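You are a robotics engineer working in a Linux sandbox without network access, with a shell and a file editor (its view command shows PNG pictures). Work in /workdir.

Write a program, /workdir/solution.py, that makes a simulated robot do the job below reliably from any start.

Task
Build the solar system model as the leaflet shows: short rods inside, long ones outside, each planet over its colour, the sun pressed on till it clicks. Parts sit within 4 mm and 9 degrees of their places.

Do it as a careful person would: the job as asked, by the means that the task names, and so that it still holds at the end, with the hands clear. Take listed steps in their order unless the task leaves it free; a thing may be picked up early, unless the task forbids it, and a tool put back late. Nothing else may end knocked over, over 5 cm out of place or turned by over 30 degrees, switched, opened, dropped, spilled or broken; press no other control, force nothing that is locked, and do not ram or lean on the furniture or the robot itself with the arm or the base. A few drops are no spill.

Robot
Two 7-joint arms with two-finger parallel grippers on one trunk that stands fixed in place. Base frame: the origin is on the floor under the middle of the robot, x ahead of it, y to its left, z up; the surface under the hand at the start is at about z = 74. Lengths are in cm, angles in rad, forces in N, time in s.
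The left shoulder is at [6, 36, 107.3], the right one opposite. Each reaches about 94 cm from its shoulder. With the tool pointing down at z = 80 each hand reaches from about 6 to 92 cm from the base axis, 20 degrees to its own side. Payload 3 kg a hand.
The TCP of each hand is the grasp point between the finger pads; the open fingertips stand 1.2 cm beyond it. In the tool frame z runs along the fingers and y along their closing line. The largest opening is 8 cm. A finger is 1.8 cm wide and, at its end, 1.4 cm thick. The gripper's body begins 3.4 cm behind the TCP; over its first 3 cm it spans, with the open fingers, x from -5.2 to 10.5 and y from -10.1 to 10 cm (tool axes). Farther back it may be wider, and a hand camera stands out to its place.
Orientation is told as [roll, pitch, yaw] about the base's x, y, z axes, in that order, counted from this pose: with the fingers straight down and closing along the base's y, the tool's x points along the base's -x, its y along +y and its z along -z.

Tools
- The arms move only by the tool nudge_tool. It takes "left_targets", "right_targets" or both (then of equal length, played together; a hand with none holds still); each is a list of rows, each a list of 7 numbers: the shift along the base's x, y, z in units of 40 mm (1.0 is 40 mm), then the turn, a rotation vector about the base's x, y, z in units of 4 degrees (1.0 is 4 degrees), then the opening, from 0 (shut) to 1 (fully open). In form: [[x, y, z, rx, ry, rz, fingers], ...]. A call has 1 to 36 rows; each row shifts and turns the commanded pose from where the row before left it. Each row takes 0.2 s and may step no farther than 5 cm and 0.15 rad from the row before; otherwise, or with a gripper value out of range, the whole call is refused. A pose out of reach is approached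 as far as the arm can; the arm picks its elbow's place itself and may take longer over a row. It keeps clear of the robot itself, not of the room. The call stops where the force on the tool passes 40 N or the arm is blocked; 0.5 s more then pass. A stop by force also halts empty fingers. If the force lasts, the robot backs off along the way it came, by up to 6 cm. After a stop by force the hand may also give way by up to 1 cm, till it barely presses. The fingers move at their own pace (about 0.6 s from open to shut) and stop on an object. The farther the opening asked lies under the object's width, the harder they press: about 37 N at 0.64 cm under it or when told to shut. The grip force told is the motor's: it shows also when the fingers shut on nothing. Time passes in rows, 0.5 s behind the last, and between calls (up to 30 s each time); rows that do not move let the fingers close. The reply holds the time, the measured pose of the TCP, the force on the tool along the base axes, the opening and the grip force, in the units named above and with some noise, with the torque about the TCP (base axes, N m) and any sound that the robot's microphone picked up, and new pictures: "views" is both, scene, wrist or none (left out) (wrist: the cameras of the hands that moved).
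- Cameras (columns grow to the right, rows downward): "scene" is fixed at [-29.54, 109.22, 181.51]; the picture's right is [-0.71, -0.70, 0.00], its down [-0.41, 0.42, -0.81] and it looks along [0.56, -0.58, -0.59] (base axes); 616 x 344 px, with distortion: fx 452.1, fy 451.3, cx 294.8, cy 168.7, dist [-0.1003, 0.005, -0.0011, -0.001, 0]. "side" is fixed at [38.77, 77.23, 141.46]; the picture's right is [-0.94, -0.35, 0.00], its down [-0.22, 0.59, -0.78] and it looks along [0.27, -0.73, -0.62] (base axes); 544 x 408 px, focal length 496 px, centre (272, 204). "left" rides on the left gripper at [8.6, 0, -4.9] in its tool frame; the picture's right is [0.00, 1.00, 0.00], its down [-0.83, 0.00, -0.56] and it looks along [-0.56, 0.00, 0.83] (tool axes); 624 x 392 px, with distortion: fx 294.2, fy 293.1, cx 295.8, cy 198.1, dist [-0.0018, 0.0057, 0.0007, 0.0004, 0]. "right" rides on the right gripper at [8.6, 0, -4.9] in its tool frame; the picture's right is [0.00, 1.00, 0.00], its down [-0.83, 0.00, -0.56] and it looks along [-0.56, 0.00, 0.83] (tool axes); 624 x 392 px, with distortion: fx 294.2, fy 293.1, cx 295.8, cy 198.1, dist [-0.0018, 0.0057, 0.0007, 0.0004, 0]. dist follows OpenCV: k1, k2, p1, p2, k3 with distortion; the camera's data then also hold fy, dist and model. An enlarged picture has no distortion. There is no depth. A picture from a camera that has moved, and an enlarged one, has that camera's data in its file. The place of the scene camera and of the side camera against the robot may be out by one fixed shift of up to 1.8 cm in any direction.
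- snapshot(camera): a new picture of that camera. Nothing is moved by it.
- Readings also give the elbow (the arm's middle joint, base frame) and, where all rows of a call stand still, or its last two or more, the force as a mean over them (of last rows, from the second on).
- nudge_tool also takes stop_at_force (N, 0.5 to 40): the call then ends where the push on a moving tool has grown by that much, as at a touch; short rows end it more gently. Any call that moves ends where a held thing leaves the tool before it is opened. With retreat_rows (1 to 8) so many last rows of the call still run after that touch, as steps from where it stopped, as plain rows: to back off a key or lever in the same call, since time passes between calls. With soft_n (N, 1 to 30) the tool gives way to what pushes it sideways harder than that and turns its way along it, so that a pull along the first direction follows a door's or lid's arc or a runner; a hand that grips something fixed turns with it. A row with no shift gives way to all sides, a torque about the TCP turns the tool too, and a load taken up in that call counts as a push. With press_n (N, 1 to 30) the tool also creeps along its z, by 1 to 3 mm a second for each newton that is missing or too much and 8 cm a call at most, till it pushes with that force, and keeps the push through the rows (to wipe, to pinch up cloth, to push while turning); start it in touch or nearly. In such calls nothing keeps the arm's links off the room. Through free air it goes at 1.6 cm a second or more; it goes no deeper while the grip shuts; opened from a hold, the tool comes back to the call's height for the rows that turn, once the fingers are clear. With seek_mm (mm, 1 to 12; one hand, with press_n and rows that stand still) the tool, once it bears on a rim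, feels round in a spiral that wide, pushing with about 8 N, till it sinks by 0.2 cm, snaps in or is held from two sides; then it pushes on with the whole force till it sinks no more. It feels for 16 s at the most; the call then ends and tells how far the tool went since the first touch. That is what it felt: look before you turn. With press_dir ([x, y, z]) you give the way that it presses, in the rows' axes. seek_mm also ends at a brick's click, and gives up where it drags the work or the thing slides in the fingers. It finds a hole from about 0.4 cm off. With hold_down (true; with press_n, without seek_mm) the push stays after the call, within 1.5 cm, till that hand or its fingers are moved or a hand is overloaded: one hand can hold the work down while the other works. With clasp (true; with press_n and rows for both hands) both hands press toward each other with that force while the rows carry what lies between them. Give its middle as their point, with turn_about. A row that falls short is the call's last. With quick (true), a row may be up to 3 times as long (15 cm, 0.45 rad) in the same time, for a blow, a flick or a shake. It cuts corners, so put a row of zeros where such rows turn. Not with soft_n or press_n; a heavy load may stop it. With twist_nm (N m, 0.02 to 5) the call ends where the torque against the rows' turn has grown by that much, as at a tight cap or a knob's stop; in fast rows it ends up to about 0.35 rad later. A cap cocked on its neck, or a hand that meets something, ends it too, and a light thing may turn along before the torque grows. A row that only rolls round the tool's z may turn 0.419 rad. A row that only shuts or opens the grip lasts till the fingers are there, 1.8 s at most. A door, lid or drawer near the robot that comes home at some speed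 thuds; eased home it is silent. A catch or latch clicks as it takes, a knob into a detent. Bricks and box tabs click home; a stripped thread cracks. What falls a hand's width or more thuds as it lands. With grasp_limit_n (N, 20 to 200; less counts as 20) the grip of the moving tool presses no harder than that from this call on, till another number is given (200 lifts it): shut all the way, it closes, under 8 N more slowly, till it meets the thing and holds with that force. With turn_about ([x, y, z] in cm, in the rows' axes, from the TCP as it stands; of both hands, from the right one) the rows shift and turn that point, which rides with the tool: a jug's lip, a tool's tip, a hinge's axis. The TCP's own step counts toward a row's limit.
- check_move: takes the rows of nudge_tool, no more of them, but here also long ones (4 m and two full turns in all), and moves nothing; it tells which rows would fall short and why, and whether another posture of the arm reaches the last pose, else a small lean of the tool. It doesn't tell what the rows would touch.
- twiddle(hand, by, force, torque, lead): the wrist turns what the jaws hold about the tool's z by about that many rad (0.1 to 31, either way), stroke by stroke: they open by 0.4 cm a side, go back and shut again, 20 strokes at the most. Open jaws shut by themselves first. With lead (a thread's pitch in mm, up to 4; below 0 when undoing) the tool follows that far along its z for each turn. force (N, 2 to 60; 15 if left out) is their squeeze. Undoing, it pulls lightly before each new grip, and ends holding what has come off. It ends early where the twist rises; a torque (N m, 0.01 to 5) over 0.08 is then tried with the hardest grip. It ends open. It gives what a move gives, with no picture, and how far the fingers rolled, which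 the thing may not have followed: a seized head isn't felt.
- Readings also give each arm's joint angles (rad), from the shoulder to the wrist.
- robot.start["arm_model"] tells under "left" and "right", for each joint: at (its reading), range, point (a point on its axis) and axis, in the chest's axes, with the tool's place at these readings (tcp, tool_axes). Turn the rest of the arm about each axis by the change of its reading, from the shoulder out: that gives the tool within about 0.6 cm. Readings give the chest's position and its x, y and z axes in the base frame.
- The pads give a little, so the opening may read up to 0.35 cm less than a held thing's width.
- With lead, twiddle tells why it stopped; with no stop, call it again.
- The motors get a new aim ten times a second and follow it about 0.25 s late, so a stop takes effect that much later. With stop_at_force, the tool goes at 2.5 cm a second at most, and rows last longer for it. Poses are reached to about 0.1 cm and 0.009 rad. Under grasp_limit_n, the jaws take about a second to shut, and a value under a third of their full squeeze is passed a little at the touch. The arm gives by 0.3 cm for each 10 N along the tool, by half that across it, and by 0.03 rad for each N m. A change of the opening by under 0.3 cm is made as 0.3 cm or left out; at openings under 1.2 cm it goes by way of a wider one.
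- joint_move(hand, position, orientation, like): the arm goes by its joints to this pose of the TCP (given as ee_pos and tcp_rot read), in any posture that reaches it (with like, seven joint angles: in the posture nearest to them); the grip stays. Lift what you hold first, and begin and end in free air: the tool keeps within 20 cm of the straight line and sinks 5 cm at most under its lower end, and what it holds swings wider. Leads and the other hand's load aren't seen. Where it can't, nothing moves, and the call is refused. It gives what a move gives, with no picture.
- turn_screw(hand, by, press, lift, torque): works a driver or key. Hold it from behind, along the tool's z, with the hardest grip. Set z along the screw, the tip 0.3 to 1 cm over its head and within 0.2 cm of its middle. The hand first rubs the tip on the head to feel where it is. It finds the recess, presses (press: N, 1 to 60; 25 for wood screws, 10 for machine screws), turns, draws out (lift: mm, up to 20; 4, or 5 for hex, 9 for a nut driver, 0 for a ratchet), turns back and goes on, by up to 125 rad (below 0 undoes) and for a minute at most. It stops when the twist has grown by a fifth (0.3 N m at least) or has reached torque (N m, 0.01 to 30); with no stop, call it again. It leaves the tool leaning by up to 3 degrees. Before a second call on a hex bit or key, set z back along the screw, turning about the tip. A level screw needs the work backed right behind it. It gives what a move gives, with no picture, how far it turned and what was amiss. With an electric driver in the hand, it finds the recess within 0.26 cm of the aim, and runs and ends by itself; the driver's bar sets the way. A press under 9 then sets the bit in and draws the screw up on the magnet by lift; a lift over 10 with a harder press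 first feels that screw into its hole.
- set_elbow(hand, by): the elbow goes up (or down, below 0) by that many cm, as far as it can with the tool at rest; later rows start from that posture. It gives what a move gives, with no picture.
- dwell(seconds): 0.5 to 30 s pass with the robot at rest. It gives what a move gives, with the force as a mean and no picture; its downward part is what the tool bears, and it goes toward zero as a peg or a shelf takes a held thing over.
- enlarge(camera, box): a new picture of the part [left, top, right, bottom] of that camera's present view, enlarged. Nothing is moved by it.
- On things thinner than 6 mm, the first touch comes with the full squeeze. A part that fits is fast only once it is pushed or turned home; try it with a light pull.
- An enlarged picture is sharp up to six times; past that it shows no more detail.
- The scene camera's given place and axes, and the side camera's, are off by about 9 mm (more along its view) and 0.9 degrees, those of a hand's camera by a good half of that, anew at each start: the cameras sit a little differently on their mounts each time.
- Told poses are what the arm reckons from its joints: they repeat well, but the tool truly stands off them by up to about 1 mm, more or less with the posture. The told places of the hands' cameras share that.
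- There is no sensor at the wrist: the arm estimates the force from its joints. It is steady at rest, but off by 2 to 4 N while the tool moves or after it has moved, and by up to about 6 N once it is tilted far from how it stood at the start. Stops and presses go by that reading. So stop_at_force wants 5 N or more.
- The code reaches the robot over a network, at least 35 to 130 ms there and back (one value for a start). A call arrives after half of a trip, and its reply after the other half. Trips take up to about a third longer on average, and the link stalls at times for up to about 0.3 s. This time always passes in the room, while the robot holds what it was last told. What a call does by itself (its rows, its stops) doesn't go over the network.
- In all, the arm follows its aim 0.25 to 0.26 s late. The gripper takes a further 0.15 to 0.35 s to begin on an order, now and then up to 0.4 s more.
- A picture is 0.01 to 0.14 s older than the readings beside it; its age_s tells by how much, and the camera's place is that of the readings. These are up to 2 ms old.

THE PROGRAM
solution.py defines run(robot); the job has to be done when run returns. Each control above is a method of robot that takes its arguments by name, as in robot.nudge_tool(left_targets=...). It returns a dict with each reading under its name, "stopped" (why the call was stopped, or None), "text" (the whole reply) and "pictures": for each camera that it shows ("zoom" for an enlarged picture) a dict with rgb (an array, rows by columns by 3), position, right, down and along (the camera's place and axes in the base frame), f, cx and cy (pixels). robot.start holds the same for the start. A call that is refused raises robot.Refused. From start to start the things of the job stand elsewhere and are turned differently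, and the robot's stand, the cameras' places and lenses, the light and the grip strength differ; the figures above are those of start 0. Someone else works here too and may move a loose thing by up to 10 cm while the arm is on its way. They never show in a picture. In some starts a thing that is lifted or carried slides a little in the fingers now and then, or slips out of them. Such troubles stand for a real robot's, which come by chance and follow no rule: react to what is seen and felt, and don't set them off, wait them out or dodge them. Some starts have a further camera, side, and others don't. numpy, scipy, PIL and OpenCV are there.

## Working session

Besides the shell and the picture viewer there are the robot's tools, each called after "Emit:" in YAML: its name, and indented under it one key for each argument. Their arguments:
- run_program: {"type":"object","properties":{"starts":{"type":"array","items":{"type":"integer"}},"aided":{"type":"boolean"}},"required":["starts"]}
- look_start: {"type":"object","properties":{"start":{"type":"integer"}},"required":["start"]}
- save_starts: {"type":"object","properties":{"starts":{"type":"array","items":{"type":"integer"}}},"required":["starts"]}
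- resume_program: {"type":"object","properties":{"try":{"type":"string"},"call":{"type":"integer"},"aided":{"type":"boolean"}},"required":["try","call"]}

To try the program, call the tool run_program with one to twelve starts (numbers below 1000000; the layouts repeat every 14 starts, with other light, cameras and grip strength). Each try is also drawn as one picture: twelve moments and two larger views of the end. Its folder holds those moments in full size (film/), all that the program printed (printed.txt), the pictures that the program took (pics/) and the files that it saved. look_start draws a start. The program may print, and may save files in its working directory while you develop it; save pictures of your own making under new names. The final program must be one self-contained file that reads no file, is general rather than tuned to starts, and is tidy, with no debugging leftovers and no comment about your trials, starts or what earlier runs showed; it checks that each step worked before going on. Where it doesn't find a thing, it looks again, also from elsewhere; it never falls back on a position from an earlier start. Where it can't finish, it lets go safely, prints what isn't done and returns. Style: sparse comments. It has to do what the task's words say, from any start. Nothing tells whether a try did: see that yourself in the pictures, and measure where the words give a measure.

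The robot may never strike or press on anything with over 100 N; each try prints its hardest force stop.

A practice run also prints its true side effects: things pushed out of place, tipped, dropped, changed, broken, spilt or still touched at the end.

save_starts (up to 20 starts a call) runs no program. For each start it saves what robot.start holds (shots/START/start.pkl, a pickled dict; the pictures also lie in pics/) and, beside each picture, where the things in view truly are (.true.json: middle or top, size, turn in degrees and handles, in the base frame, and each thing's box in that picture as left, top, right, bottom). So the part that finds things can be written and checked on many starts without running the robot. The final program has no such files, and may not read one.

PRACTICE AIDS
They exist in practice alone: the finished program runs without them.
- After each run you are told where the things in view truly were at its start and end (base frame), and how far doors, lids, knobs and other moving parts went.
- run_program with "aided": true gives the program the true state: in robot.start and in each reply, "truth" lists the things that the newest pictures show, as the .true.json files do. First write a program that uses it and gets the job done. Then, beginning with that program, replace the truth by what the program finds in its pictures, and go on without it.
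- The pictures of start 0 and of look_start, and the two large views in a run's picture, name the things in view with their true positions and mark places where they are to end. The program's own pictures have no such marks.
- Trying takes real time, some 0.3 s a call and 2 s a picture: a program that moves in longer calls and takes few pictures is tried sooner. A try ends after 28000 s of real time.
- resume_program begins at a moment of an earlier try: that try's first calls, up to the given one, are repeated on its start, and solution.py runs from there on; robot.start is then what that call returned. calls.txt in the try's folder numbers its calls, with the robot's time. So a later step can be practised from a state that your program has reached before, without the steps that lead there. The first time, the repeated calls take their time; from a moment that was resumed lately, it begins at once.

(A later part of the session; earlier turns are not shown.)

```bash
cd /workdir; for r in runs/03[356]_start*; do echo "== $r"; grep "seated Jupiter\|RESEAT\|PLAN Jupiter.*rod 4\|TRUTH moved" $r/log.txt | cut -c1-150; done 2>/dev/null | head -230
```

```text
== runs/033_start41
[993s #564] PLAN Jupiter [75.18, -32.42, 76.91] tilt 0 right rod 4 [89.37, -8.76, 85.31] 7/25 15/25 early 0.15 cost 7.8
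[1051s #594] PLAN Jupiter [68.37, -13.21, 78.71] tilt 0 right rod 4 [89.37, -8.76, 85.31] 15/25 15/25 early 0.15 cost 5.1
[1087s #614]   seated Jupiter [-0.14, 0.08, 0.0] 0 true [-0.05, 0.15]
[1227s #680]   TRUTH moved Saturn [69.7, -4.5, 85.3] [69.9, -4.4, 85.3] [0, 0, 0]
[1298s #727]   seated Jupiter [-0.02, 0.03, 0.0] 0 true [-0.05, 0.05]
== runs/033_start42
[667s #375] PLAN Jupiter [59.25, -26.81, 76.29] tilt 0 left rod 4 [88.5, 7.74, 85.29] -7/25 -23/25 early 0.15 cost 6.1
[704s #395]   seated Jupiter [0.05, 0.1, 0.0] 0 true [0.05, 0.05]
[856s #480]   seated Jupiter [-0.04, 0.0, 0.0] 0 true [0.05, 0.05]
== runs/033_start43
[681s #382] PLAN Jupiter [73.76, -17.5, 76.94] tilt 0 left rod 4 [88.5, 7.78, 85.34] -23/30 -23/30 early 0.15 cost 5.7
[715s #401]   seated Jupiter [-0.05, 0.07, 0.0] 0 true [0.05, 0.05]
[867s #488]   seated Jupiter [0.17, 0.07, 0.0] 0 true [0.15, 0.15]
== runs/033_start44
[660s #378] PLAN Jupiter [73.33, -32.85, 76.9] tilt 0 right rod 4 [88.46, -7.15, 85.3] 0/25 15/25 early 0.15 cost 7.8
[690s #396]   seated Jupiter [0.3, 0.07, 0.0] 0 true [0.45, 0.15]
[690s #397] PLAN Jupiter [88.76, -7.09, 85.7] tilt 0 right rod 4 [88.46, -7.15, 85.3] 15/25 15/25 early 0.00 cost 1.7
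[706s #410]   seated Jupiter [0.37, 0.18, 0.0] 0 true [0.45, 0.25]
[706s #410]   RESEAT Jupiter
[706s #411] PLAN Jupiter [88.83, -6.97, 85.7] tilt 0 right rod 4 [88.46, -7.15, 85.3] 7/30 7/30 early 0.00 cost 1.8
[719s #421]   TRUTH moved Jupiter [88.9, -7.1, 85.9] [88.5, -7.2, 85.9] [0, 0, 0]
[721s #423]   seated Jupiter [-0.05, -0.0, 0.0] 0 true [0.05, 0.05]
[721s #423]   RESEAT Jupiter
[736s #433]   TRUTH moved Jupiter [88.5, -7.2, 85.9] [88.6, -7.0, 85.9] [0, 0, 0]
[738s #434]   TRUTH moved Jupiter [88.6, -7.0, 85.9] [88.9, -7.1, 85.9] [0, 0, 0]
[949s #552]   seated Jupiter [0.48, 0.07, 0.0] 0 true [0.45, 0.15]
[953s #556]   seated Jupiter [0.42, 0.06, 0.0] 0 true [0.45, 0.15]
[983s #570] PLAN Jupiter [88.9, -7.13, 85.71] tilt 0 right rod 4 [88.48, -7.19, 85.31] 15/30 15/30 early 0.00 cost 1.8
[1003s #584]   seated Jupiter [0.27, 0.12, 0.0] 0 true [0.45, 0.15]
[1003s #584]   RESEAT Jupiter
[1006s #594]   seated Jupiter [0.47, 0.07, 0.0] 0 true [0.45, 0.15]
[1011s #598]   seated Jupiter [0.41, 0.08, 0.0] 0 true [0.45, 0.15]
[1040s #612] PLAN Jupiter [88.87, -7.08, 85.71] tilt 0 right rod 4 [88.46, -7.16, 85.31] 15/30 15/30 early 0.00 cost 1.8
[1058s #623]   TRUTH moved Jupiter [88.9, -7.1, 85.9] [88.5, -7.3, 85.9] [0, 0, 0]
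[1060s #625]   seated Jupiter [0.1, -0.09, 0.0] 0 true [0.05, -0.05]
[1060s #625]   RESEAT Jupiter
[1064s #635]   seated Jupiter [0.11, -0.13, -0.0] 0 true [0.05, -0.05]
== runs/033_start45
[767s #446] PLAN Jupiter [79.6, -18.73, 76.96] tilt 0 right rod 4 [88.15, 2.25, 85.37] 98/40 38/40 early 0.15 cost 7.4
[814s #471]   seated Jupiter [-0.02, -0.05, 0.0] 0 true [0.05, 0.05]
[1004s #578]   seated Jupiter [0.11, 0.02, 0.0] 0 true [0.05, 0.05]
== runs/033_start46
== runs/033_start47
[870s #516]   seated Jupiter [-0.22, -0.19, 0.0] 65 
[956s #551] PLAN Jupiter [66.18, -12.35, 76.95] tilt 0 left rod 4 [88.5, 2.75, 85.35] 38/30 -23/30 early 0.15 cost 6.0
[986s #569]   seated Jupiter [0.2, 0.1, 0.0] 0 true [0.35, 0.15]
[1060s #611]   TRUTH moved Jupiter [88.7, 2.9, 85.9] [88.9, 2.9, 85.9] [0, 0, 0]
== runs/033_start48
[758s #420]   seated Jupiter [0.16, 0.21, 0.0] 58 
[810s #443] PLAN Jupiter [76.54, -21.76, 76.92] tilt 0 right rod 4 [88.48, -2.11, 85.32] 75/35 38/35 early 0.15 cost 6.4
[850s #464]   seated Jupiter [0.05, 0.05, 0.0] 0 true [0.05, 0.05]
[1008s #559]   seated Jupiter [-0.03, 0.06, 0.0] 0 true [-0.05, 0.15]
== runs/033_start49
[807s #450] PLAN Jupiter [73.61, -19.17, 77.0] tilt 0 left rod 4 [88.55, 2.8, 85.4] -15/35 -30/35 early 0.15 cost 6.9
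[843s #472]   seated Jupiter [-0.03, 0.09, 0.0] 0 true [0.15, 0.15]
== runs/033_start50
[692s #392] PLAN Jupiter [76.96, -25.05, 76.95] tilt 0 right rod 4 [88.47, -2.28, 85.35] 82/35 38/35 early 0.15 cost 6.3
[736s #416]   seated Jupiter [0.08, 0.11, -0.0] 0 true [0.15, 0.15]
[875s #504]   seated Jupiter [0.22, 0.06, 0.0] 0 true [0.15, 0.15]
== runs/035_start51
[702s #392] PLAN Jupiter [76.38, -35.46, 76.92] tilt 0 right rod 4 [88.46, -7.2, 85.32] -53/25 7/25 early 0.15 cost 9.0
[733s #411]   seated Jupiter [0.07, 0.07, 0.0] 0 
[895s #506]   seated Jupiter [0.07, 0.02, 0.0] 0 
== runs/035_start52
[658s #365] PLAN Jupiter [62.86, -23.13, 76.91] tilt 0 left rod 4 [88.45, 12.76, 85.31] -23/20 -23/20 early 0.15 cost 6.1
[690s #383]   seated Jupiter [-0.16, 0.08, 0.0] 0 
[884s #491]   seated Jupiter [0.01, 0.04, 0.0] 0 
== runs/035_start53
[879s #588] PLAN Jupiter [77.2, -13.94, 76.93] tilt 0 left rod 4 [88.47, 12.83, 85.33] -38/30 -23/30 early 0.15 cost 5.7
[912s #608]   seated Jupiter [-0.18, 0.01, 0.0] 0 
[1050s #694]   seated Jupiter [0.04, 0.01, 0.0] 0 
== runs/035_start54
== runs/035_start55
[654s #359] PLAN Jupiter [75.16, -32.44, 76.94] tilt 0 right rod 4 [89.33, -8.72, 85.34] 7/25 15/25 early 0.15 cost 7.8
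[690s #380]   seated Jupiter [-0.09, -0.22, -0.0] 0 
[913s #492]   seated Jupiter [-0.03, -0.07, 0.0] 0 
== runs/035_start56
[731s #415] PLAN Jupiter [59.25, -26.8, 76.35] tilt 0 left rod 4 [88.47, 7.84, 85.35] -7/25 -23/25 early 0.15 cost 6.1
[771s #438]   seated Jupiter [-0.07, 0.09, 0.0] 0 
[921s #524]   seated Jupiter [0.11, 0.14, 0.0] 0 
== runs/035_start57
[698s #401] PLAN Jupiter [73.74, -17.45, 76.92] tilt 0 left rod 4 [88.47, 7.84, 85.32] -7/30 -23/30 early 0.15 cost 6.2
[730s #420]   seated Jupiter [-0.03, 0.18, 0.0] 0 
[876s #506]   seated Jupiter [0.05, 0.14, 0.0] 0 
== runs/035_start58
== runs/035_start59
[718s #407] PLAN Jupiter [79.63, -18.81, 76.92] tilt 0 right rod 4 [88.44, 2.83, 85.32] 98/40 30/40 early 1.40 cost 9.1
[765s #434]   seated Jupiter [-0.05, 0.19, 0.0] 0 
[914s #522]   seated Jupiter [0.01, 0.46, -0.0] 0 
[918s #526]   seated Jupiter [0.17, 0.46, 0.0] 0 
[944s #540] PLAN Jupiter [88.7, 3.22, 85.75] tilt 0 left rod 4 [88.53, 2.76, 85.35] -23/35 -23/35 early 0.00 cost 1.6
[960s #553]   seated Jupiter [-0.03, 0.24, 0.0] 0 
[960s #553]   RESEAT Jupiter
[963s #558]   seated Jupiter [0.01, 0.24, 0.0] 0 
== runs/035_start60
[861s #528] PLAN Jupiter [59.12, -23.44, 76.39] tilt 0 left rod 4 [88.97, 13.29, 85.39] -38/25 -30/25 early 0.15 cost 6.1
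[898s #549]   seated Jupiter [-0.05, -0.03, 0.0] 0 
[1049s #638]   seated Jupiter [0.2, 0.05, 0.0] 0 
== runs/035_start61
[691s #389]   seated Jupiter [-0.02, 0.61, 0.0] 56 
[763s #415] PLAN Jupiter [66.03, -12.51, 76.9] tilt 0 left rod 4 [88.48, 2.78, 85.3] 45/30 -23/30 early 0.15 cost 6.2
[796s #435]   seated Jupiter [0.04, 0.11, 0.0] 0 
[950s #527]   seated Jupiter [0.06, 0.16, 0.0] 0 
== runs/035_start62
[938s #487]   seated Jupiter [0.14, 0.24, 0.0] 56 
[986s #510] PLAN Jupiter [66.15, -17.45, 76.95] tilt 0 right rod 4 [88.52, -2.2, 85.35] 30/35 38/35 early 0.15 cost 7.0
[1019s #527]   seated Jupiter [-0.02, -0.06, 0.0] 0 
[1145s #609]   seated Jupiter [0.07, 0.07, 0.0] 0 
== runs/036_start63
[1026s #553] PLAN Jupiter [73.62, -19.16, 76.92] tilt 0 left rod 4 [88.53, 2.81, 85.32] -15/35 -30/35 early 0.15 cost 7.0
[1058s #573]   seated Jupiter [0.18, 0.12, 0.0] 0 true [0.35, 0.15]
[1218s #655]   TRUTH moved Jupiter [88.8, 2.9, 85.9] [89.0, 3.0, 85.9] [0, 0, 0]
[1223s #667]   seated Jupiter [0.45, 0.24, 0.0] 0 true [0.55, 0.25]
[1239s #673]   seated Jupiter [0.5, 0.25, 0.0] 0 true [0.55, 0.25]
[1274s #688] PLAN Jupiter [89.02, 3.06, 85.75] tilt 0 left rod 4 [88.52, 2.81, 85.35] -23/35 -23/35 early 0.00 cost 1.6
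[1293s #701]   seated Jupiter [0.42, 0.16, -0.0] 5 true [0.55, 0.25]
[1293s #701]   RESEAT Jupiter
[1293s #702] PLAN Jupiter [88.94, 2.97, 85.75] tilt 5 left rod 4 [88.52, 2.81, 85.35] -23/35 -23/35 early 0.00 cost 1.6
[1308s #715]   seated Jupiter [0.5, 0.22, 0.0] 0 true [0.55, 0.25]
[1308s #715]   RESEAT Jupiter
[1312s #720]   seated Jupiter [0.55, 0.11, 0.0] 0 true [0.55, 0.25]
[1315s #724]   seated Jupiter [0.53, 0.12, 0.0] 0 true [0.55, 0.25]
[1390s #759] PLAN Jupiter [89.08, 2.95, 85.77] tilt 0 left rod 4 [88.55, 2.83, 85.37] -23/35 -23/35 early 0.00 cost 1.6
[1406s #772]   seated Jupiter [0.48, 0.23, 0.0] 0 true [0.55, 0.25]
[1406s #772]   RESEAT Jupiter
[1406s #773] PLAN Jupiter [89.02, 3.06, 85.77] tilt 0 left rod 4 [88.55, 2.83, 85.37] -23/35 -23/35 early 0.00 cost 1.6
[1420s #786]   seated Jupiter [0.41, 0.19, 0.0] 5 true [0.55, 0.25]
[1420s #786]   RESEAT Jupiter
[1424s #791]   seated Jupiter [0.56, 0.17, 0.0] 0 true [0.55, 0.25]
[1428s #795]   seated Jupiter [0.51, 0.23, -0.0] 0 true [0.55, 0.25]
[1500s #830] PLAN Jupiter [89.04, 3.05, 85.77] tilt 0 left rod 4 [88.53, 2.82, 85.37] -23/35 -23/35 early 0.00 cost 1.6
[1520s #843]   seated Jupiter [0.4, 0.11, 0.0] 5 true [0.55, 0.15]
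[1520s #843]   RESEAT Jupiter
[1520s #844] PLAN Jupiter [88.93, 2.94, 85.77] tilt 5 left rod 4 [88.53, 2.82, 85.37] -23/35 -23/35 early 0.00 cost 1.7
[1535s #855]   TRUTH moved Jupiter [89.0, 3.0, 85.9] [88.9, 2.7, 85.9] [0, 0, 0]
[1535s #857]   seated Jupiter [0.33, -0.12, -0.0] 0 true [0.45, -0.05]
[1535s #857]   RESEAT Jupiter
[1539s #862]   seated Jupiter [0.4, -0.23, 0.0] 0 true [0.45, -0.05]
[1542s #866]   seated Jupiter [0.38, -0.13, -0.0] 0 true [0.45, -0.05]
== runs/036_start64
[1210s #666] PLAN Jupiter [77.02, -24.91, 76.91] tilt 0 right rod 4 [88.47, -2.12, 85.31] 82/35 38/35 early 0.15 cost 6.4
[1271s #702]   seated Jupiter [-0.46, -0.18, 0.0] 61 
[1356s #743] PLAN Jupiter [65.98, -17.37, 76.91] tilt 0 right rod 4 [88.47, -2.12, 85.31] 60/30 15/30 early 0.15 cost 7.2
[1402s #767]   seated Jupiter [0.01, -0.05, 0.0] 0 true [0.15, 0.05]
[1695s #943]   seated Jupiter [0.05, -0.15, 0.0] 0 true [0.05, -0.05]
== runs/036_start65
[714s #392] PLAN Jupiter [76.43, -35.33, 76.9] tilt 0 right rod 4 [88.5, -7.11, 85.3] 45/25 15/25 early 0.15 cost 8.9
[771s #415]   TRUTH moved Jupiter [88.7, -7.1, 85.9] [88.4, -7.2, 85.9] [0, 0, 0]
[771s #416]   seated Jupiter [-0.03, -0.08, 0.0] 0 true [-0.05, 0.05]
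[1041s #573]   seated Jupiter [0.09, -0.08, 0.0] 0 true [0.05, 0.05]
== runs/036_start66
[913s #538] PLAN Jupiter [62.85, -23.05, 76.91] tilt 0 left rod 4 [88.45, 12.79, 85.31] -15/20 -23/20 early 0.15 cost 6.3
[945s #556]   seated Jupiter [-0.05, 0.11, 0.0] 0 true [0.05, 0.15]
[1409s #836]   seated Jupiter [0.15, 0.09, 0.0] 0 true [0.05, 0.15]
== runs/036_start67
[656s #342]   TRUTH moved Venus [83.2, 6.7, 81.6] [83.4, 6.7, 81.6] [0, 0, 0]
[1024s #535] PLAN Jupiter [77.08, -13.98, 76.95] tilt 0 left rod 4 [88.49, 12.71, 85.35] -38/30 -23/30 early 0.15 cost 5.7
[1057s #555]   seated Jupiter [-0.07, 0.12, -0.0] 0 true [0.05, 0.05]
[1207s #645]   seated Jupiter [0.02, 0.1, 0.0] 0 true [0.05, 0.05]
== runs/036_start68
[1733s #922] PLAN Jupiter [62.57, -32.59, 76.32] tilt 0 right rod 4 [88.44, -7.26, 85.32] -180/25 30/25 early 0.15 cost 9.8
[1797s #959] PLAN Jupiter [65.94, -22.46, 76.92] tilt 0 right rod 4 [88.44, -7.26, 85.32] 53/25 15/25 early 0.15 cost 5.8
[1852s #979]   TRUTH moved Jupiter [88.7, -7.1, 85.9] [88.9, -7.1, 85.9] [0, 0, 0]
[1852s #981]   seated Jupiter [0.27, 0.06, 0.0] 0 true [0.45, 0.15]
[1852s #982] PLAN Jupiter [88.7, -7.2, 85.72] tilt 0 right rod 4 [88.44, -7.26, 85.32] 15/25 15/25 early 0.00 cost 1.7
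[1867s #994]   TRUTH moved Jupiter [88.9, -7.1, 85.9] [88.5, -7.4, 85.9] [0, 0, 0]
[1869s #996]   seated Jupiter [-0.03, -0.11, 0.0] 0 true [0.05, -0.15]
[1869s #996]   RESEAT Jupiter
[2018s #1088]   seated Jupiter [-0.0, -0.13, 0.0] 0 true [-0.05, -0.05]
== runs/036_start69
[702s #398] PLAN Jupiter [75.27, -32.44, 76.95] tilt 0 right rod 4 [89.39, -8.66, 85.35] 30/25 15/25 early 0.15 cost 8.6
[737s #418]   seated Jupiter [-0.12, -0.06, 0.0] 0 true [-0.05, -0.05]
[944s #530]   seated Jupiter [0.0, -0.08, 0.0] 0 true [-0.05, -0.05]
== runs/036_start70
[1412s #820] PLAN Jupiter [59.25, -26.7, 76.34] tilt 0 left rod 4 [88.48, 7.85, 85.34] -7/25 -23/25 early 0.15 cost 6.0
[1482s #853]   seated Jupiter [0.04, -0.41, 0.0] 55 
[1564s #885] PLAN Jupiter [66.1, -7.49, 76.94] tilt 0 left rod 4 [88.48, 7.85, 85.34] 45/25 -23/25 early 0.15 cost 5.2
[1597s #908]   seated Jupiter [0.06, 0.09, -0.0] 0 true [0.15, 0.05]
[1677s #952]   TRUTH moved Jupiter [88.7, 7.8, 85.9] [88.9, 7.8, 85.9] [0, 0, 0]
[1739s #993]   seated Jupiter [0.36, -0.04, 0.0] 0 true [0.45, 0.05]
[1755s #999]   seated Jupiter [0.51, -0.1, 0.0] 0 true [0.45, 0.05]
[1790s #1014] PLAN Jupiter [89.1, 7.69, 85.75] tilt 0 left rod 4 [88.58, 7.78, 85.35] -23/30 -23/30 early 0.00 cost 1.3
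[1808s #1026]   TRUTH moved Jupiter [88.9, 7.8, 85.9] [88.6, 7.8, 85.9] [0, 0, 0]
[1811s #1028]   seated Jupiter [-0.08, 0.04, 0.0] 0 true [0.05, 0.05]
[1811s #1028]   RESEAT Jupiter
[1814s #1032]   seated Jupiter [0.09, -0.04, 0.0] 0 true [0.05, 0.05]
== runs/036_start71
[888s #509] PLAN Jupiter [73.79, -17.55, 76.93] tilt 0 left rod 4 [88.48, 7.8, 85.33] -15/30 -23/30 early 0.15 cost 6.1
[921s #530]   seated Jupiter [-0.01, 0.21, 0.0] 0 true [0.15, 0.15]
[958s #551]   TRUTH moved Jupiter [88.6, 8.0, 85.9] [88.6, 7.8, 85.9] [0, 0, 0]
[1003s #575]   TRUTH moved Jupiter [88.6, 7.8, 85.9] [88.6, 8.0, 85.9] [0, 0, 0]
[1067s #617]   seated Jupiter [0.12, 0.12, -0.0] 0 true [0.15, 0.15]
== runs/036_start72
[725s #395] PLAN Jupiter [73.33, -32.89, 76.92] tilt 0 right rod 4 [88.51, -7.17, 85.32] 0/25 15/25 early 0.15 cost 9.1
[755s #414]   seated Jupiter [-0.16, -0.13, 0.0] 0 true [-0.15, -0.05]
[1237s #706]   seated Jupiter [0.02, -0.14, 0.0] 0 true [-0.05, -0.05]
== runs/036_start73
[803s #448] PLAN Jupiter [79.66, -18.84, 76.93] tilt 0 right rod 4 [88.51, 2.78, 85.33] 98/40 30/40 early 1.40 cost 9.1
[876s #487]   seated Jupiter [0.06, 0.11, 0.0] 0 true [0.15, 0.15]
[1055s #591]   seated Jupiter [0.17, 0.1, 0.0] 0 true [0.15, 0.15]
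== runs/036_start74
[1366s #747] PLAN Jupiter [59.12, -23.57, 76.34] tilt 0 left rod 4 [88.48, 12.77, 85.34] -23/25 -23/25 early 0.15 cost 5.9
[1439s #787]   seated Jupiter [-0.22, -0.08, 0.0] 55 
[1494s #811] PLAN Jupiter [66.31, -2.49, 76.94] tilt 0 left rod 4 [88.48, 12.77, 85.34] 53/25 -23/25 early 0.15 cost 4.9
[1525s #830]   seated Jupiter [0.07, 0.13, 0.0] 0 true [0.25, 0.15]
[1644s #923]   seated Jupiter [0.28, 0.17, 0.0] 0 true [0.25, 0.15]
[1660s #929]   seated Jupiter [0.27, 0.12, 0.0] 0 true [0.25, 0.15]
[1675s #938] PLAN Jupiter [88.69, 12.68, 85.81] tilt 0 left rod 4 [88.41, 12.57, 85.41] -23/25 -23/25 early 0.00 cost 1.1
[1692s #948]   TRUTH moved Jupiter [88.7, 12.9, 85.9] [88.6, 12.7, 85.9] [0, 0, 0]
[1694s #951]   seated Jupiter [0.05, 0.02, 0.0] 0 true [0.15, -0.05]
[1694s #951]   RESEAT Jupiter
[1698s #956]   seated Jupiter [0.21, -0.09, 0.0] 0 true [0.15, -0.05]
```

```bash
cd /workdir; for s in 64 65 66 67 68 69 70 71 72 73 74; do echo "== $s"; grep "PRINT\|RESEAT\|CRASH\|UNWIND\|BLOCKER\|SEARCH\|HARNESS" runs/036_start$s/log.txt | cut -c1-130 | uniq -f2 | head -32; done
```

```text
== 64
[434s #247] PRINT Venus slipped from the fingers; trying again
[462s #259]   SEARCH Venus [73.93, -1.02, 77.75] [-0.17, -0.45, -0.88]
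[462s #259]   BLOCKER of Venus ('a short rod', '[77.84, 3.67, 79.06]')
[727s #386] HARNESS drop Earth [74.95, 5.33, 87.12]
[730s #388] PRINT Earth slipped from the fingers; trying again
[735s #394]   SEARCH Earth [67.47, 5.73, 77.71] [0.0, 0.0, 1.0]
[824s #454] PRINT Earth does not go down; trying again
[911s #498] PRINT Earth lies otherwise than it did; trying again
[1234s #678] PRINT Jupiter slipped from the fingers; trying again
[1239s #684]   SEARCH Jupiter [71.87, -25.82, 77.07] [-0.49, 0.08, -0.87]
[1443s #786] PRINT Saturn slipped from the fingers; trying again
[1449s #792]   SEARCH Saturn [66.56, -45.47, 76.51] [0.7, 0.31, -0.64]
[1455s #796] PRINT Saturn lies otherwise than it did; trying again
[1484s #821] PRINT Saturn does not go down; trying again
[1703s #950] PRINT the model is built
== 65
[198s #113] HARNESS drop a short rod [73.47, -16.04, 86.03]
[200s #115] PRINT a short rod slipped from the fingers; trying again
[220s #127]   SEARCH a short rod [69.59, -14.68, 76.7] [-0.96, 0.28, 0.0]
[842s #453] HARNESS drop Uranus [78.98, -20.17, 91.88]
[845s #455] PRINT Uranus slipped from the fingers; trying again
[849s #461]   SEARCH Uranus [79.04, -20.11, 77.95] [0.0, 0.0, 1.0]
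[849s #461]   BLOCKER of Uranus ('a long rod', '[81.81, -20.95, 80.8]')
[1058s #584] PRINT the model is built
== 66
[333s #199] HARNESS drop Mercury [71.99, 11.55, 86.51]
[336s #201] PRINT Mercury slipped from the fingers; trying again
[403s #244]   SEARCH Mercury False [0.0, 0.0, 1.0]
[403s #244] PRINT Mercury is not in sight; trying again
[473s #285]   SEARCH Mercury False [0.0, 0.0, 1.0]
[473s #285] PRINT Mercury is not in sight; trying again
[582s #340]   SEARCH Mercury False [0.0, 0.0, 1.0]
[582s #340] PRINT Mercury is not in sight; trying again
[641s #381]   SEARCH Mercury False [0.0, 0.0, 1.0]
[641s #381] PRINT Mercury is not in sight; trying again
[974s #573] PRINT Saturn has turned in the fingers; trying again
[977s #576] HARNESS drop Saturn [67.78, 15.22, 92.1]
[980s #578] PRINT Saturn slipped from the fingers; trying again
[1043s #621]   SEARCH Saturn False [0.0, 0.0, 1.0]
[1043s #621] PRINT Saturn is not in sight; trying again
[1108s #662]   SEARCH Saturn False [0.0, 0.0, 1.0]
[1108s #662] PRINT Saturn is not in sight; trying again
[1209s #714]   SEARCH Saturn False [0.0, 0.0, 1.0]
[1209s #714] PRINT Saturn is not in sight; trying again
[1265s #755]   SEARCH Saturn False [0.0, 0.0, 1.0]
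[1265s #755] PRINT Saturn is not in sight; trying again
[1416s #842] PRINT not done: Mercury, Saturn
== 67
[205s #121] HARNESS drop a short rod [71.6, 4.12, 84.98]
[208s #123] PRINT a short rod slipped from the fingers; trying again
[223s #132]   SEARCH a short rod [71.63, 4.11, 79.1] [0.0, 0.0, 1.0]
[562s #301] HARNESS drop Earth [76.54, 16.79, 87.74]
[565s #303] PRINT Earth slipped from the fingers; trying again
[577s #312]   SEARCH Earth [73.08, 13.32, 77.94] [-0.0, -0.0, -1.0]
[577s #312]   BLOCKER of Earth ('Mercury', '[73.4, 10.98, 81.4]')
[1230s #656] PRINT the model is built
== 68
[352s #192] HARNESS drop Mercury [72.83, -7.26, 87.11]
[354s #194] PRINT Mercury slipped from the fingers; trying again
[378s #206]   SEARCH Mercury [75.25, -4.72, 77.41] [0.03, -0.03, -1.0]
[598s #313] HARNESS drop Venus [83.78, -11.55, 87.14]
[602s #315] PRINT Venus slipped from the fingers; trying again
[628s #328]   SEARCH Venus [88.72, 12.3, 75.77] [0.0, 0.0, 1.0]
[790s #418] PRINT Venus does not go down; trying again
[968s #503] PRINT Venus is not where it was; trying again
[974s #509]   SEARCH Venus [72.11, -6.6, 77.57] [0.0, 0.0, 1.0]
[1080s #581] PRINT Venus does not go down; trying again
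[1751s #933] PRINT Jupiter slipped from the fingers; trying again
[1757s #939]   SEARCH Jupiter [55.11, -23.41, 76.47] [0.83, 0.08, 0.55]
[1869s #996]   RESEAT Jupiter
[2026s #1095] PRINT the model is built
== 69
[345s #190] HARNESS drop Mercury [71.59, -9.67, 86.52]
[348s #192] PRINT Mercury slipped from the fingers; trying again
[361s #200]   SEARCH Mercury [71.63, -9.7, 77.15] [0.0, 0.0, 1.0]
[604s #332] HARNESS drop a long rod [87.62, -9.58, 86.48]
[606s #334] PRINT a long rod slipped from the fingers; trying again
[617s #343]   SEARCH a long rod [87.61, -9.52, 80.85] [0.0, 0.0, 1.0]
[951s #537] PRINT the model is built
== 70
[95s #66] PRINT the sun slipped from the fingers; trying again
[101s #72]   SEARCH the sun [77.43, -19.3, 77.43] [0.09, 0.52, -0.85]
[323s #198] PRINT the sun does not go down; trying again
[389s #235]   SEARCH the sun [75.35, 2.48, 79.04] [0.0, 0.0, 1.0]
[640s #374] PRINT the sun does not go down; trying again
[686s #400] PRINT the sun is not where it was; trying again
[712s #416]   SEARCH the sun [73.22, -28.11, 77.24] [0.0, 0.0, 1.0]
[801s #474] PRINT the sun does not go down; trying again
[1048s #608] PRINT Mercury has turned in the fingers; trying again
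[1051s #611] HARNESS drop Mercury [72.76, 4.68, 87.73]
[1054s #613] PRINT Mercury slipped from the fingers; trying again
[1056s #617]   SEARCH Mercury [72.65, 5.98, 81.39] [0.0, 0.0, 1.0]
[1061s #621] PRINT Mercury is not where it was; trying again
[1080s #632]   SEARCH Mercury [61.02, -6.64, 74.74] [0.0, 0.0, 1.0]
[1419s #823] PRINT Jupiter is not where it was; trying again
[1435s #831]   SEARCH Jupiter [55.94, -17.75, 76.49] [0.12, 0.5, -0.86]
[1811s #1028]   RESEAT Jupiter
[1822s #1044] PRINT the model is built
== 71
[233s #153] PRINT a short rod does not go down; trying again
[420s #250] HARNESS drop a short rod [74.22, 8.01, 84.81]
[423s #252] PRINT a short rod slipped from the fingers; trying again
[440s #262]   SEARCH a short rod [74.11, 8.05, 79.08] [0.0, 0.0, 1.0]
[657s #380] HARNESS drop Mars [71.43, 0.36, 88.0]
[660s #382] PRINT Mars slipped from the fingers; trying again
[683s #394]   SEARCH Mars [71.52, 0.5, 77.38] [0.0, 0.0, 1.0]
[1089s #628] PRINT the model is built
== 72
[251s #143] HARNESS drop a short rod [76.26, -3.39, 84.48]
[253s #145] PRINT a short rod slipped from the fingers; trying again
[284s #156]   SEARCH a short rod [76.3, -3.28, 79.07] [0.0, 0.0, 1.0]
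[846s #457] HARNESS drop Uranus [81.67, -22.8, 92.45]
[849s #459] PRINT Uranus slipped from the fingers; trying again
[904s #501]   SEARCH Uranus False [0.0, 0.0, 1.0]
[904s #501] PRINT Uranus is not in sight; trying again
[967s #543]   SEARCH Uranus False [0.0, 0.0, 1.0]
[967s #543] PRINT Uranus is not in sight; trying again
[1037s #586]   SEARCH Uranus False [0.0, 0.0, 1.0]
[1037s #586] PRINT Uranus is not in sight; trying again
[1099s #628]   SEARCH Uranus False [0.0, 0.0, 1.0]
[1099s #628] PRINT Uranus is not in sight; trying again
[1253s #716] PRINT not done: Uranus
== 73
[232s #144] PRINT a short rod does not go down; trying again
[741s #412] HARNESS drop a long rod [67.08, 8.97, 87.54]
[744s #414] PRINT a long rod slipped from the fingers; trying again
[760s #422]   SEARCH a long rod [66.97, 9.0, 80.83] [0.0, 0.0, 1.0]
[907s #502] PRINT the fingers do not get down to Saturn; trying again
[1065s #600] PRINT the model is built
== 74
[322s #196] HARNESS drop Mercury [72.94, 11.99, 87.69]
[324s #198] PRINT Mercury slipped from the fingers; trying again
[335s #207]   SEARCH Mercury [66.51, 26.93, 75.34] [0.0, 0.0, 1.0]
[431s #271] PRINT Mercury does not go down; trying again
[493s #302] PRINT Mercury slipped from the fingers; trying again
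[499s #308]   SEARCH Mercury [66.92, 14.99, 77.14] [0.0, 0.0, 1.0]
[605s #368] PRINT Mercury does not go down; trying again
[631s #381] PRINT the left hand fell short; trying again
[637s #385] PRINT Mercury slipped from the fingers; trying again
[650s #393]   SEARCH Mercury [67.27, 5.79, 77.43] [0.62, -0.06, -0.78]
[834s #480] HARNESS drop Venus [82.28, 6.13, 89.14]
[838s #482] PRINT Venus slipped from the fingers; trying again
[848s #491]   SEARCH Venus [76.87, 3.35, 77.78] [-0.16, -0.37, -0.91]
[848s #491]   BLOCKER of Venus ('a short rod', '[73.18, 4.02, 79.09]')
[1389s #759] PRINT Jupiter slipped from the fingers; trying again
[1403s #767]   SEARCH Jupiter [83.88, -17.5, 77.09] [-0.38, -0.32, -0.87]
[1569s #857] PRINT Uranus is not where it was; trying again
[1574s #863]   SEARCH Uranus [91.23, -8.72, 76.38] [-0.02, 0.45, -0.89]
[1574s #863]   BLOCKER of Uranus None
[1574s #863] PRINT no hand gets at Uranus; trying again
[1576s #866]   BLOCKER of Uranus None
[1576s #866] PRINT no hand gets at Uranus; trying again
[1578s #869]   BLOCKER of Uranus None
[1578s #869] PRINT no hand gets at Uranus; trying again
[1580s #872]   BLOCKER of Uranus None
[1580s #872] PRINT no hand gets at Uranus; trying again
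[1582s #875]   BLOCKER of Uranus None
[1582s #875] PRINT no hand gets at Uranus; trying again
[1584s #878]   BLOCKER of Uranus None
[1584s #878] PRINT no hand gets at Uranus; trying again
[1586s #881]   BLOCKER of Uranus None
[1586s #881] PRINT no hand gets at Uranus; trying again
```

```bash
cd /workdir; awk -F'[#\\]]' '$2>=115 && $2<=185' runs/036_start71/log.txt | cut -c1-190; echo; awk -F'[#\\]]' '$2>=108 && $2<=170' runs/036_start73/log.txt | cut -c1-190
```

```text
[182s #118]     call right [83.09, 1.47, 82.9] [0.1, -1.3, 1.4] 0.68 stopped in row 8 (right hand): the force on the tool changed by as much as was a
[187s #121]     call right [83.21, 1.33, 82.88] [1.2, -0.8, 0.5] 0.7 stopped in row 8 (right hand): the force on the tool changed by as much as was a
[193s #125]     call right [83.6, 1.46, 82.87] [0.7, -0.7, 0.3] 0.7 stopped in row 8 (right hand): the force on the tool changed by as much as was a
[200s #130]     call right [83.46, 1.66, 82.87] [0.1, -0.4, 0.9] 0.7 stopped in row 8 (right hand): the force on the tool changed by as much as was a
[207s #135]     call right [83.22, 1.83, 82.6] [1.8, 0.0, -1.7] 0.7 stopped in row 9 (right hand): the force on the tool changed by as much as was a
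[212s #139]     call right [83.0, 1.59, 82.89] [0.5, -0.4, 0.1] 0.7 stopped in row 9 (right hand): the force on the tool changed by as much as was a
[219s #144]     call right [83.01, 1.28, 82.87] [0.4, -0.4, 1.0] 0.7 stopped in row 8 (right hand): the force on the tool changed by as much as was a
[225s #148]     call right [83.18, 1.19, 82.88] [1.8, -2.1, 0.0] 0.7 stopped in row 8 (right hand): the force on the tool changed by as much as was a
[230s #151]     call right [83.42, 1.2, 82.87] [0.4, -0.7, 0.8] 0.7 stopped in row 8 (right hand): the force on the tool changed by as much as was a
[233s #153] PRINT a short rod does not go down; trying again
[250s #160]   TRUTH a short rod held [-0.42, 0.09, 0.26] tilt 27 believed 25
[250s #160]     measure_rod [-0.45, 0.0, 0.2] tilt 1.8 0.82
[250s #160]   examine [-1.64, 0.01, 1.49] [0.73, -0.0, -0.68] True
[256s #163] PLAN a short rod [68.53, 2.96, 94.27] tilt 27 right socket 1 [83.25, 1.72, 77.83] -0/20 75/47 early 0.15 cost 11.3
[268s #167]   TRUTH a short rod held [-0.03, 0.02, 0.11] tilt 0 believed 0
[268s #167]     fit_base [78.56, 6.08, 76.29, 0.0] 0.80
[268s #167]   sight [0.06, 0.01, -0.0]
[274s #170]     call right [83.34, 1.78, 82.67] [0.9, -1.4, 1.5] 0.7 stopped in row 9 (right hand): the force on the tool changed by as much as was a
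[280s #175]     call right [83.52, 1.78, 82.81] [1.6, 0.6, -0.3] 0.7 stopped in row 8 (right hand): the force on the tool changed by as much as was a
[286s #179]     call right [83.38, 1.83, 82.68] [-1.6, -2.5, 1.5] 0.7 stopped in row 9 (right hand): the force on the tool changed by as much as was a
[294s #184]     call right [83.22, 1.83, 81.53] [4.8, -0.2, 1.6] 0.7 

[179s #108]     call right [83.49, -3.44, 83.01] [-0.7, -0.8, -1.2] 0.72 stopped in row 8 (right hand): the force on the tool changed by as much as was a
[184s #111]     call right [83.24, -3.38, 83.01] [-0.9, -0.5, -1.3] 0.72 stopped in row 8 (right hand): the force on the tool changed by as much as was a
[191s #116]     call right [83.13, -3.56, 83.0] [-2.0, 0.0, -1.9] 0.72 stopped in row 8 (right hand): the force on the tool changed by as much as was a
[195s #119]     call right [83.2, -3.63, 83.01] [-2.4, 0.5, 0.8] 0.72 stopped in row 8 (right hand): the force on the tool changed by as much as was a
[201s #123]     call right [83.59, -3.52, 83.0] [-0.9, -0.7, -0.6] 0.72 stopped in row 8 (right hand): the force on the tool changed by as much as was a
[205s #126]     call right [83.46, -3.23, 82.99] [-1.9, -0.1, -0.9] 0.72 stopped in row 8 (right hand): the force on the tool changed by as much as was a
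[210s #129]     call right [83.17, -3.18, 82.98] [-2.3, 0.1, -0.6] 0.72 stopped in row 8 (right hand): the force on the tool changed by as much as was a
[214s #132]     call right [82.95, -3.37, 82.99] [-1.6, 0.8, -1.3] 0.72 stopped in row 8 (right hand): the force on the tool changed by as much as was a
[220s #136]     call right [82.98, -3.67, 83.0] [-1.2, -0.3, -1.7] 0.72 stopped in row 8 (right hand): the force on the tool changed by as much as was a
[225s #139]     call right [83.16, -3.81, 83.01] [-0.4, -0.6, -1.5] 0.72 stopped in row 8 (right hand): the force on the tool changed by as much as was a
[230s #142]     call right [83.4, -3.77, 82.98] [-1.9, -0.2, -1.0] 0.72 stopped in row 8 (right hand): the force on the tool changed by as much as was a
[232s #144] PRINT a short rod does not go down; trying again
[250s #151]   TRUTH a short rod held [-0.6, 0.0, 0.25] tilt 16 believed 16
[250s #151]     measure_rod [-0.63, -0.0, 0.24] tilt 0.3 0.79
[250s #151]   examine [-1.62, -0.0, 1.54] [0.58, 0.0, -0.81] True
[256s #154] PLAN a short rod [68.38, 0.4, 94.23] tilt 16 right socket 1 [83.28, -3.3, 77.83] 0/20 83/36 early 0.15 cost 10.9
[267s #158]   TRUTH a short rod held [-0.06, 0.02, 0.03] tilt 1 believed 0
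[267s #158]     fit_base [78.56, 1.07, 76.38, 0.0] 0.78
[267s #158]   sight [0.0, 0.04, 0.01]
[272s #160]     call right [83.29, -2.91, 81.42] [-1.4, 0.0, -1.6] 0.72 
[276s #163]     measure_rod [-0.02, 0.06, 0.0] tilt 0.0 0.81
[276s #163]   seated a short rod [0.0, 0.0, 0.0] 0 true [-0.02, 0.02]
[294s #168] PLAN a short rod [68.6, 27.86, 77.28] tilt 0 left socket 3 [73.2, -5.96, 77.83] 38/20 15/20 early 0.15 cost 5.6
```

```bash
cd /workdir; awk -F'[#\\]]' '$2>=85 && $2<=118' runs/036_start71/log.txt | cut -c1-190; echo; awk -F'[#\\]]' '$2>=78 && $2<=108' runs/036_start73/log.txt | cut -c1-190; for r in runs/03[356]_start*; do echo $r $(grep -m1 "PLAN a short rod.*socket 1" $r/log.txt | cut -d' ' -f10-) stops $(awk '/PLAN a short rod.*socket 1/{f=1} f&&/seated/{exit} f&&/stopped/{n++} END{print n+0}' $r/log.txt); done
```

```text
[124s #85]     call right [78.37, 6.08, 84.73] [-5.1, -4.8, 20.2] 5.59 heard: snap
[129s #89]     measure_ball the sun [0.06, -0.04, 0.1] 0.98
[129s #89]     axis_of None
[129s #89]   seated the sun [0.02, -0.03, 0.0] 0 
[129s #90] PLAN a short rod [68.65, 27.15, 77.28] tilt 0 right socket 1 [83.25, 1.72, 77.83] 23/45 75/45 early 0.15 cost 8.1
[137s #93]     measure_rod [0.28, -0.02, 0.0] tilt 0.0 0.56
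[149s #100]   took 0.68 [-1.35, 0.01, 1.77] [0.71, -0.0, -0.71]
[163s #105]   TRUTH a short rod held [-0.14, -0.3, 0.01] tilt 0 believed 0
[163s #105]     fit_base [78.54, 6.07, 76.3, 0.0] 0.78
[163s #105]   sight [0.04, -0.01, 0.01]
[168s #108]     call right [83.24, 1.43, 82.87] [1.1, -1.5, 1.0] 0.68 stopped in row 7 (right hand): the force on the tool changed by as much as was a
[172s #111]     call right [83.39, 1.51, 82.87] [0.6, -0.5, 0.7] 0.68 stopped in row 8 (right hand): the force on the tool changed by as much as was a
[177s #114]     call right [83.23, 1.59, 82.86] [1.7, -1.7, -0.1] 0.68 stopped in row 8 (right hand): the force on the tool changed by as much as was a
[182s #118]     call right [83.09, 1.47, 82.9] [0.1, -1.3, 1.4] 0.68 stopped in row 8 (right hand): the force on the tool changed by as much as was a

[131s #82]     call right [78.43, 0.97, 84.74] [-1.4, -1.7, 19.1] 5.62 heard: snap
[136s #86]     measure_ball the sun [0.03, -0.01, 0.09] 0.97
[136s #86]     axis_of None
[136s #86]   seated the sun [-0.0, -0.02, 0.0] 0 
[136s #87] PLAN a short rod [68.6, 22.02, 77.28] tilt 0 right socket 1 [83.28, -3.3, 77.83] 23/35 82/35 early 0.15 cost 6.8
[144s #90]     measure_rod [0.43, 0.26, 0.0] tilt 0.0 0.55
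[147s #91]   TRUTH a short rod [68.5, 22.1, 77.3] [-0.53, -0.18, 0.02] tilt 0 believed 0
[154s #95]   took 0.72 [-1.12, -0.0, 1.97] [0.58, 0.0, -0.82]
[167s #100]   TRUTH a short rod held [-0.05, -0.57, 0.03] tilt 0 believed 0
[167s #100]     fit_base [78.53, 1.06, 76.35, -0.0] 0.77
[167s #100]   sight [-0.04, 0.02, -0.03]
[173s #104]     call right [83.25, -3.61, 83.01] [-1.8, -0.3, -0.5] 0.72 stopped in row 9 (right hand): the force on the tool changed by as much as was a
[179s #108]     call right [83.49, -3.44, 83.01] [-0.7, -0.8, -1.2] 0.72 stopped in row 8 (right hand): the force on the tool changed by as much as was a
runs/033_start41 tilt 0 right socket 1 [84.13, -14.83, 77.81] 98/30 90/30 early 0.15 cost 5.6 stops 2
runs/033_start42 tilt 0 right socket 1 [83.27, 1.67, 77.79] 38/45 75/45 early 0.15 cost 7.6 stops 2
runs/033_start43 tilt 0 right socket 1 [83.27, 1.7, 77.84] 45/45 75/45 early 0.15 cost 7.3 stops 0
runs/033_start44 tilt 0 right socket 1 [83.24, -13.24, 77.8] 112/30 90/30 early 0.15 cost 6.0 stops 0
runs/033_start45 tilt 0 right socket 1 [83.28, -3.36, 77.86] 45/40 82/40 early 0.15 cost 7.0 stops 0
runs/033_start46 stops 0
runs/033_start47 tilt 0 right socket 1 [83.27, -3.33, 77.85] 45/35 82/35 early 0.15 cost 6.4 stops 0
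runs/033_start48 tilt 0 right socket 1 [83.26, -8.2, 77.82] 90/30 90/30 early 0.15 cost 6.0 stops 0
runs/033_start49 tilt 0 right socket 1 [83.32, -3.28, 77.9] 30/35 82/35 early 0.15 cost 6.6 stops 0
runs/033_start50 tilt 0 right socket 1 [83.21, -8.34, 77.85] 90/30 90/30 early 0.15 cost 6.0 stops 0
runs/035_start51 tilt 0 right socket 1 [83.23, -13.28, 77.82] 98/30 90/30 early 0.15 cost 5.9 stops 0
runs/035_start52 tilt 0 left socket 1 [83.23, 6.68, 77.81] 112/-10 158/-10 early 0.90 cost 18.1 stops 0
runs/035_start53 tilt 0 left socket 1 [83.25, 6.74, 77.83] 112/-10 158/-10 early 0.90 cost 18.2 stops 0
runs/035_start54 tilt 0 right socket 1 [83.23, -13.27, 77.82] 98/30 90/30 early 0.15 cost 5.6 stops 0
runs/035_start55 tilt 0 right socket 1 [84.1, -14.8, 77.84] 98/30 90/30 early 0.15 cost 5.7 stops 0
runs/035_start56 tilt 0 right socket 1 [83.25, 1.75, 77.85] 38/45 75/45 early 0.15 cost 7.7 stops 0
runs/035_start57 tilt 0 right socket 1 [83.25, 1.75, 77.82] 45/45 75/45 early 0.15 cost 7.3 stops 9
runs/035_start58 tilt 0 right socket 1 [83.29, -13.26, 77.85] 112/30 90/30 early 0.15 cost 6.2 stops 0
runs/035_start59 tilt 0 right socket 1 [83.23, -3.25, 77.82] 45/35 82/35 early 0.15 cost 6.7 stops 0
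runs/035_start60 tilt 0 right socket 1 [83.79, 7.17, 77.89] 38/50 68/50 early 0.15 cost 7.2 stops 0
runs/035_start61 tilt 0 right socket 1 [83.25, -3.3, 77.8] 45/35 82/35 early 0.15 cost 6.5 stops 3
runs/035_start62 tilt 0 right socket 1 [83.29, -8.27, 77.85] 90/30 90/30 early 0.15 cost 6.0 stops 0
runs/036_start63 tilt 0 right socket 1 [83.3, -3.26, 77.82] 15/35 82/35 early 0.15 cost 6.7 stops 0
runs/036_start64 tilt 0 right socket 1 [83.25, -8.21, 77.81] 90/30 90/30 early 0.15 cost 6.1 stops 3
runs/036_start65 tilt 0 right socket 1 [83.28, -13.2, 77.8] 98/30 90/30 early 0.15 cost 5.9 stops 0
runs/036_start66 tilt 0 left socket 1 [83.23, 6.71, 77.81] 112/-10 158/-10 early 0.90 cost 18.1 stops 0
runs/036_start67 tilt 0 left socket 1 [83.26, 6.64, 77.85] 112/-10 158/-10 early 0.90 cost 20.0 stops 0
runs/036_start68 tilt 0 right socket 1 [83.2, -13.33, 77.82] 98/30 90/30 early 0.15 cost 5.6 stops 0
runs/036_start69 tilt 0 right socket 1 [84.17, -14.74, 77.85] 98/30 90/30 early 0.15 cost 5.8 stops 0
runs/036_start70 tilt 0 right socket 1 [83.26, 1.77, 77.84] 23/45 75/45 early 0.15 cost 8.2 stops 0
runs/036_start71 tilt 0 right socket 1 [83.25, 1.72, 77.83] 23/45 75/45 early 0.15 cost 8.1 stops 15
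runs/036_start72 tilt 0 right socket 1 [83.28, -13.25, 77.82] 112/30 90/30 early 0.15 cost 6.0 stops 0
runs/036_start73 tilt 0 right socket 1 [83.28, -3.3, 77.83] 23/35 82/35 early 0.15 cost 6.8 stops 12
runs/036_start74 tilt 0 left socket 1 [83.26, 6.69, 77.84] 112/-10 158/-10 early 0.90 cost 18.1 stops 0
```

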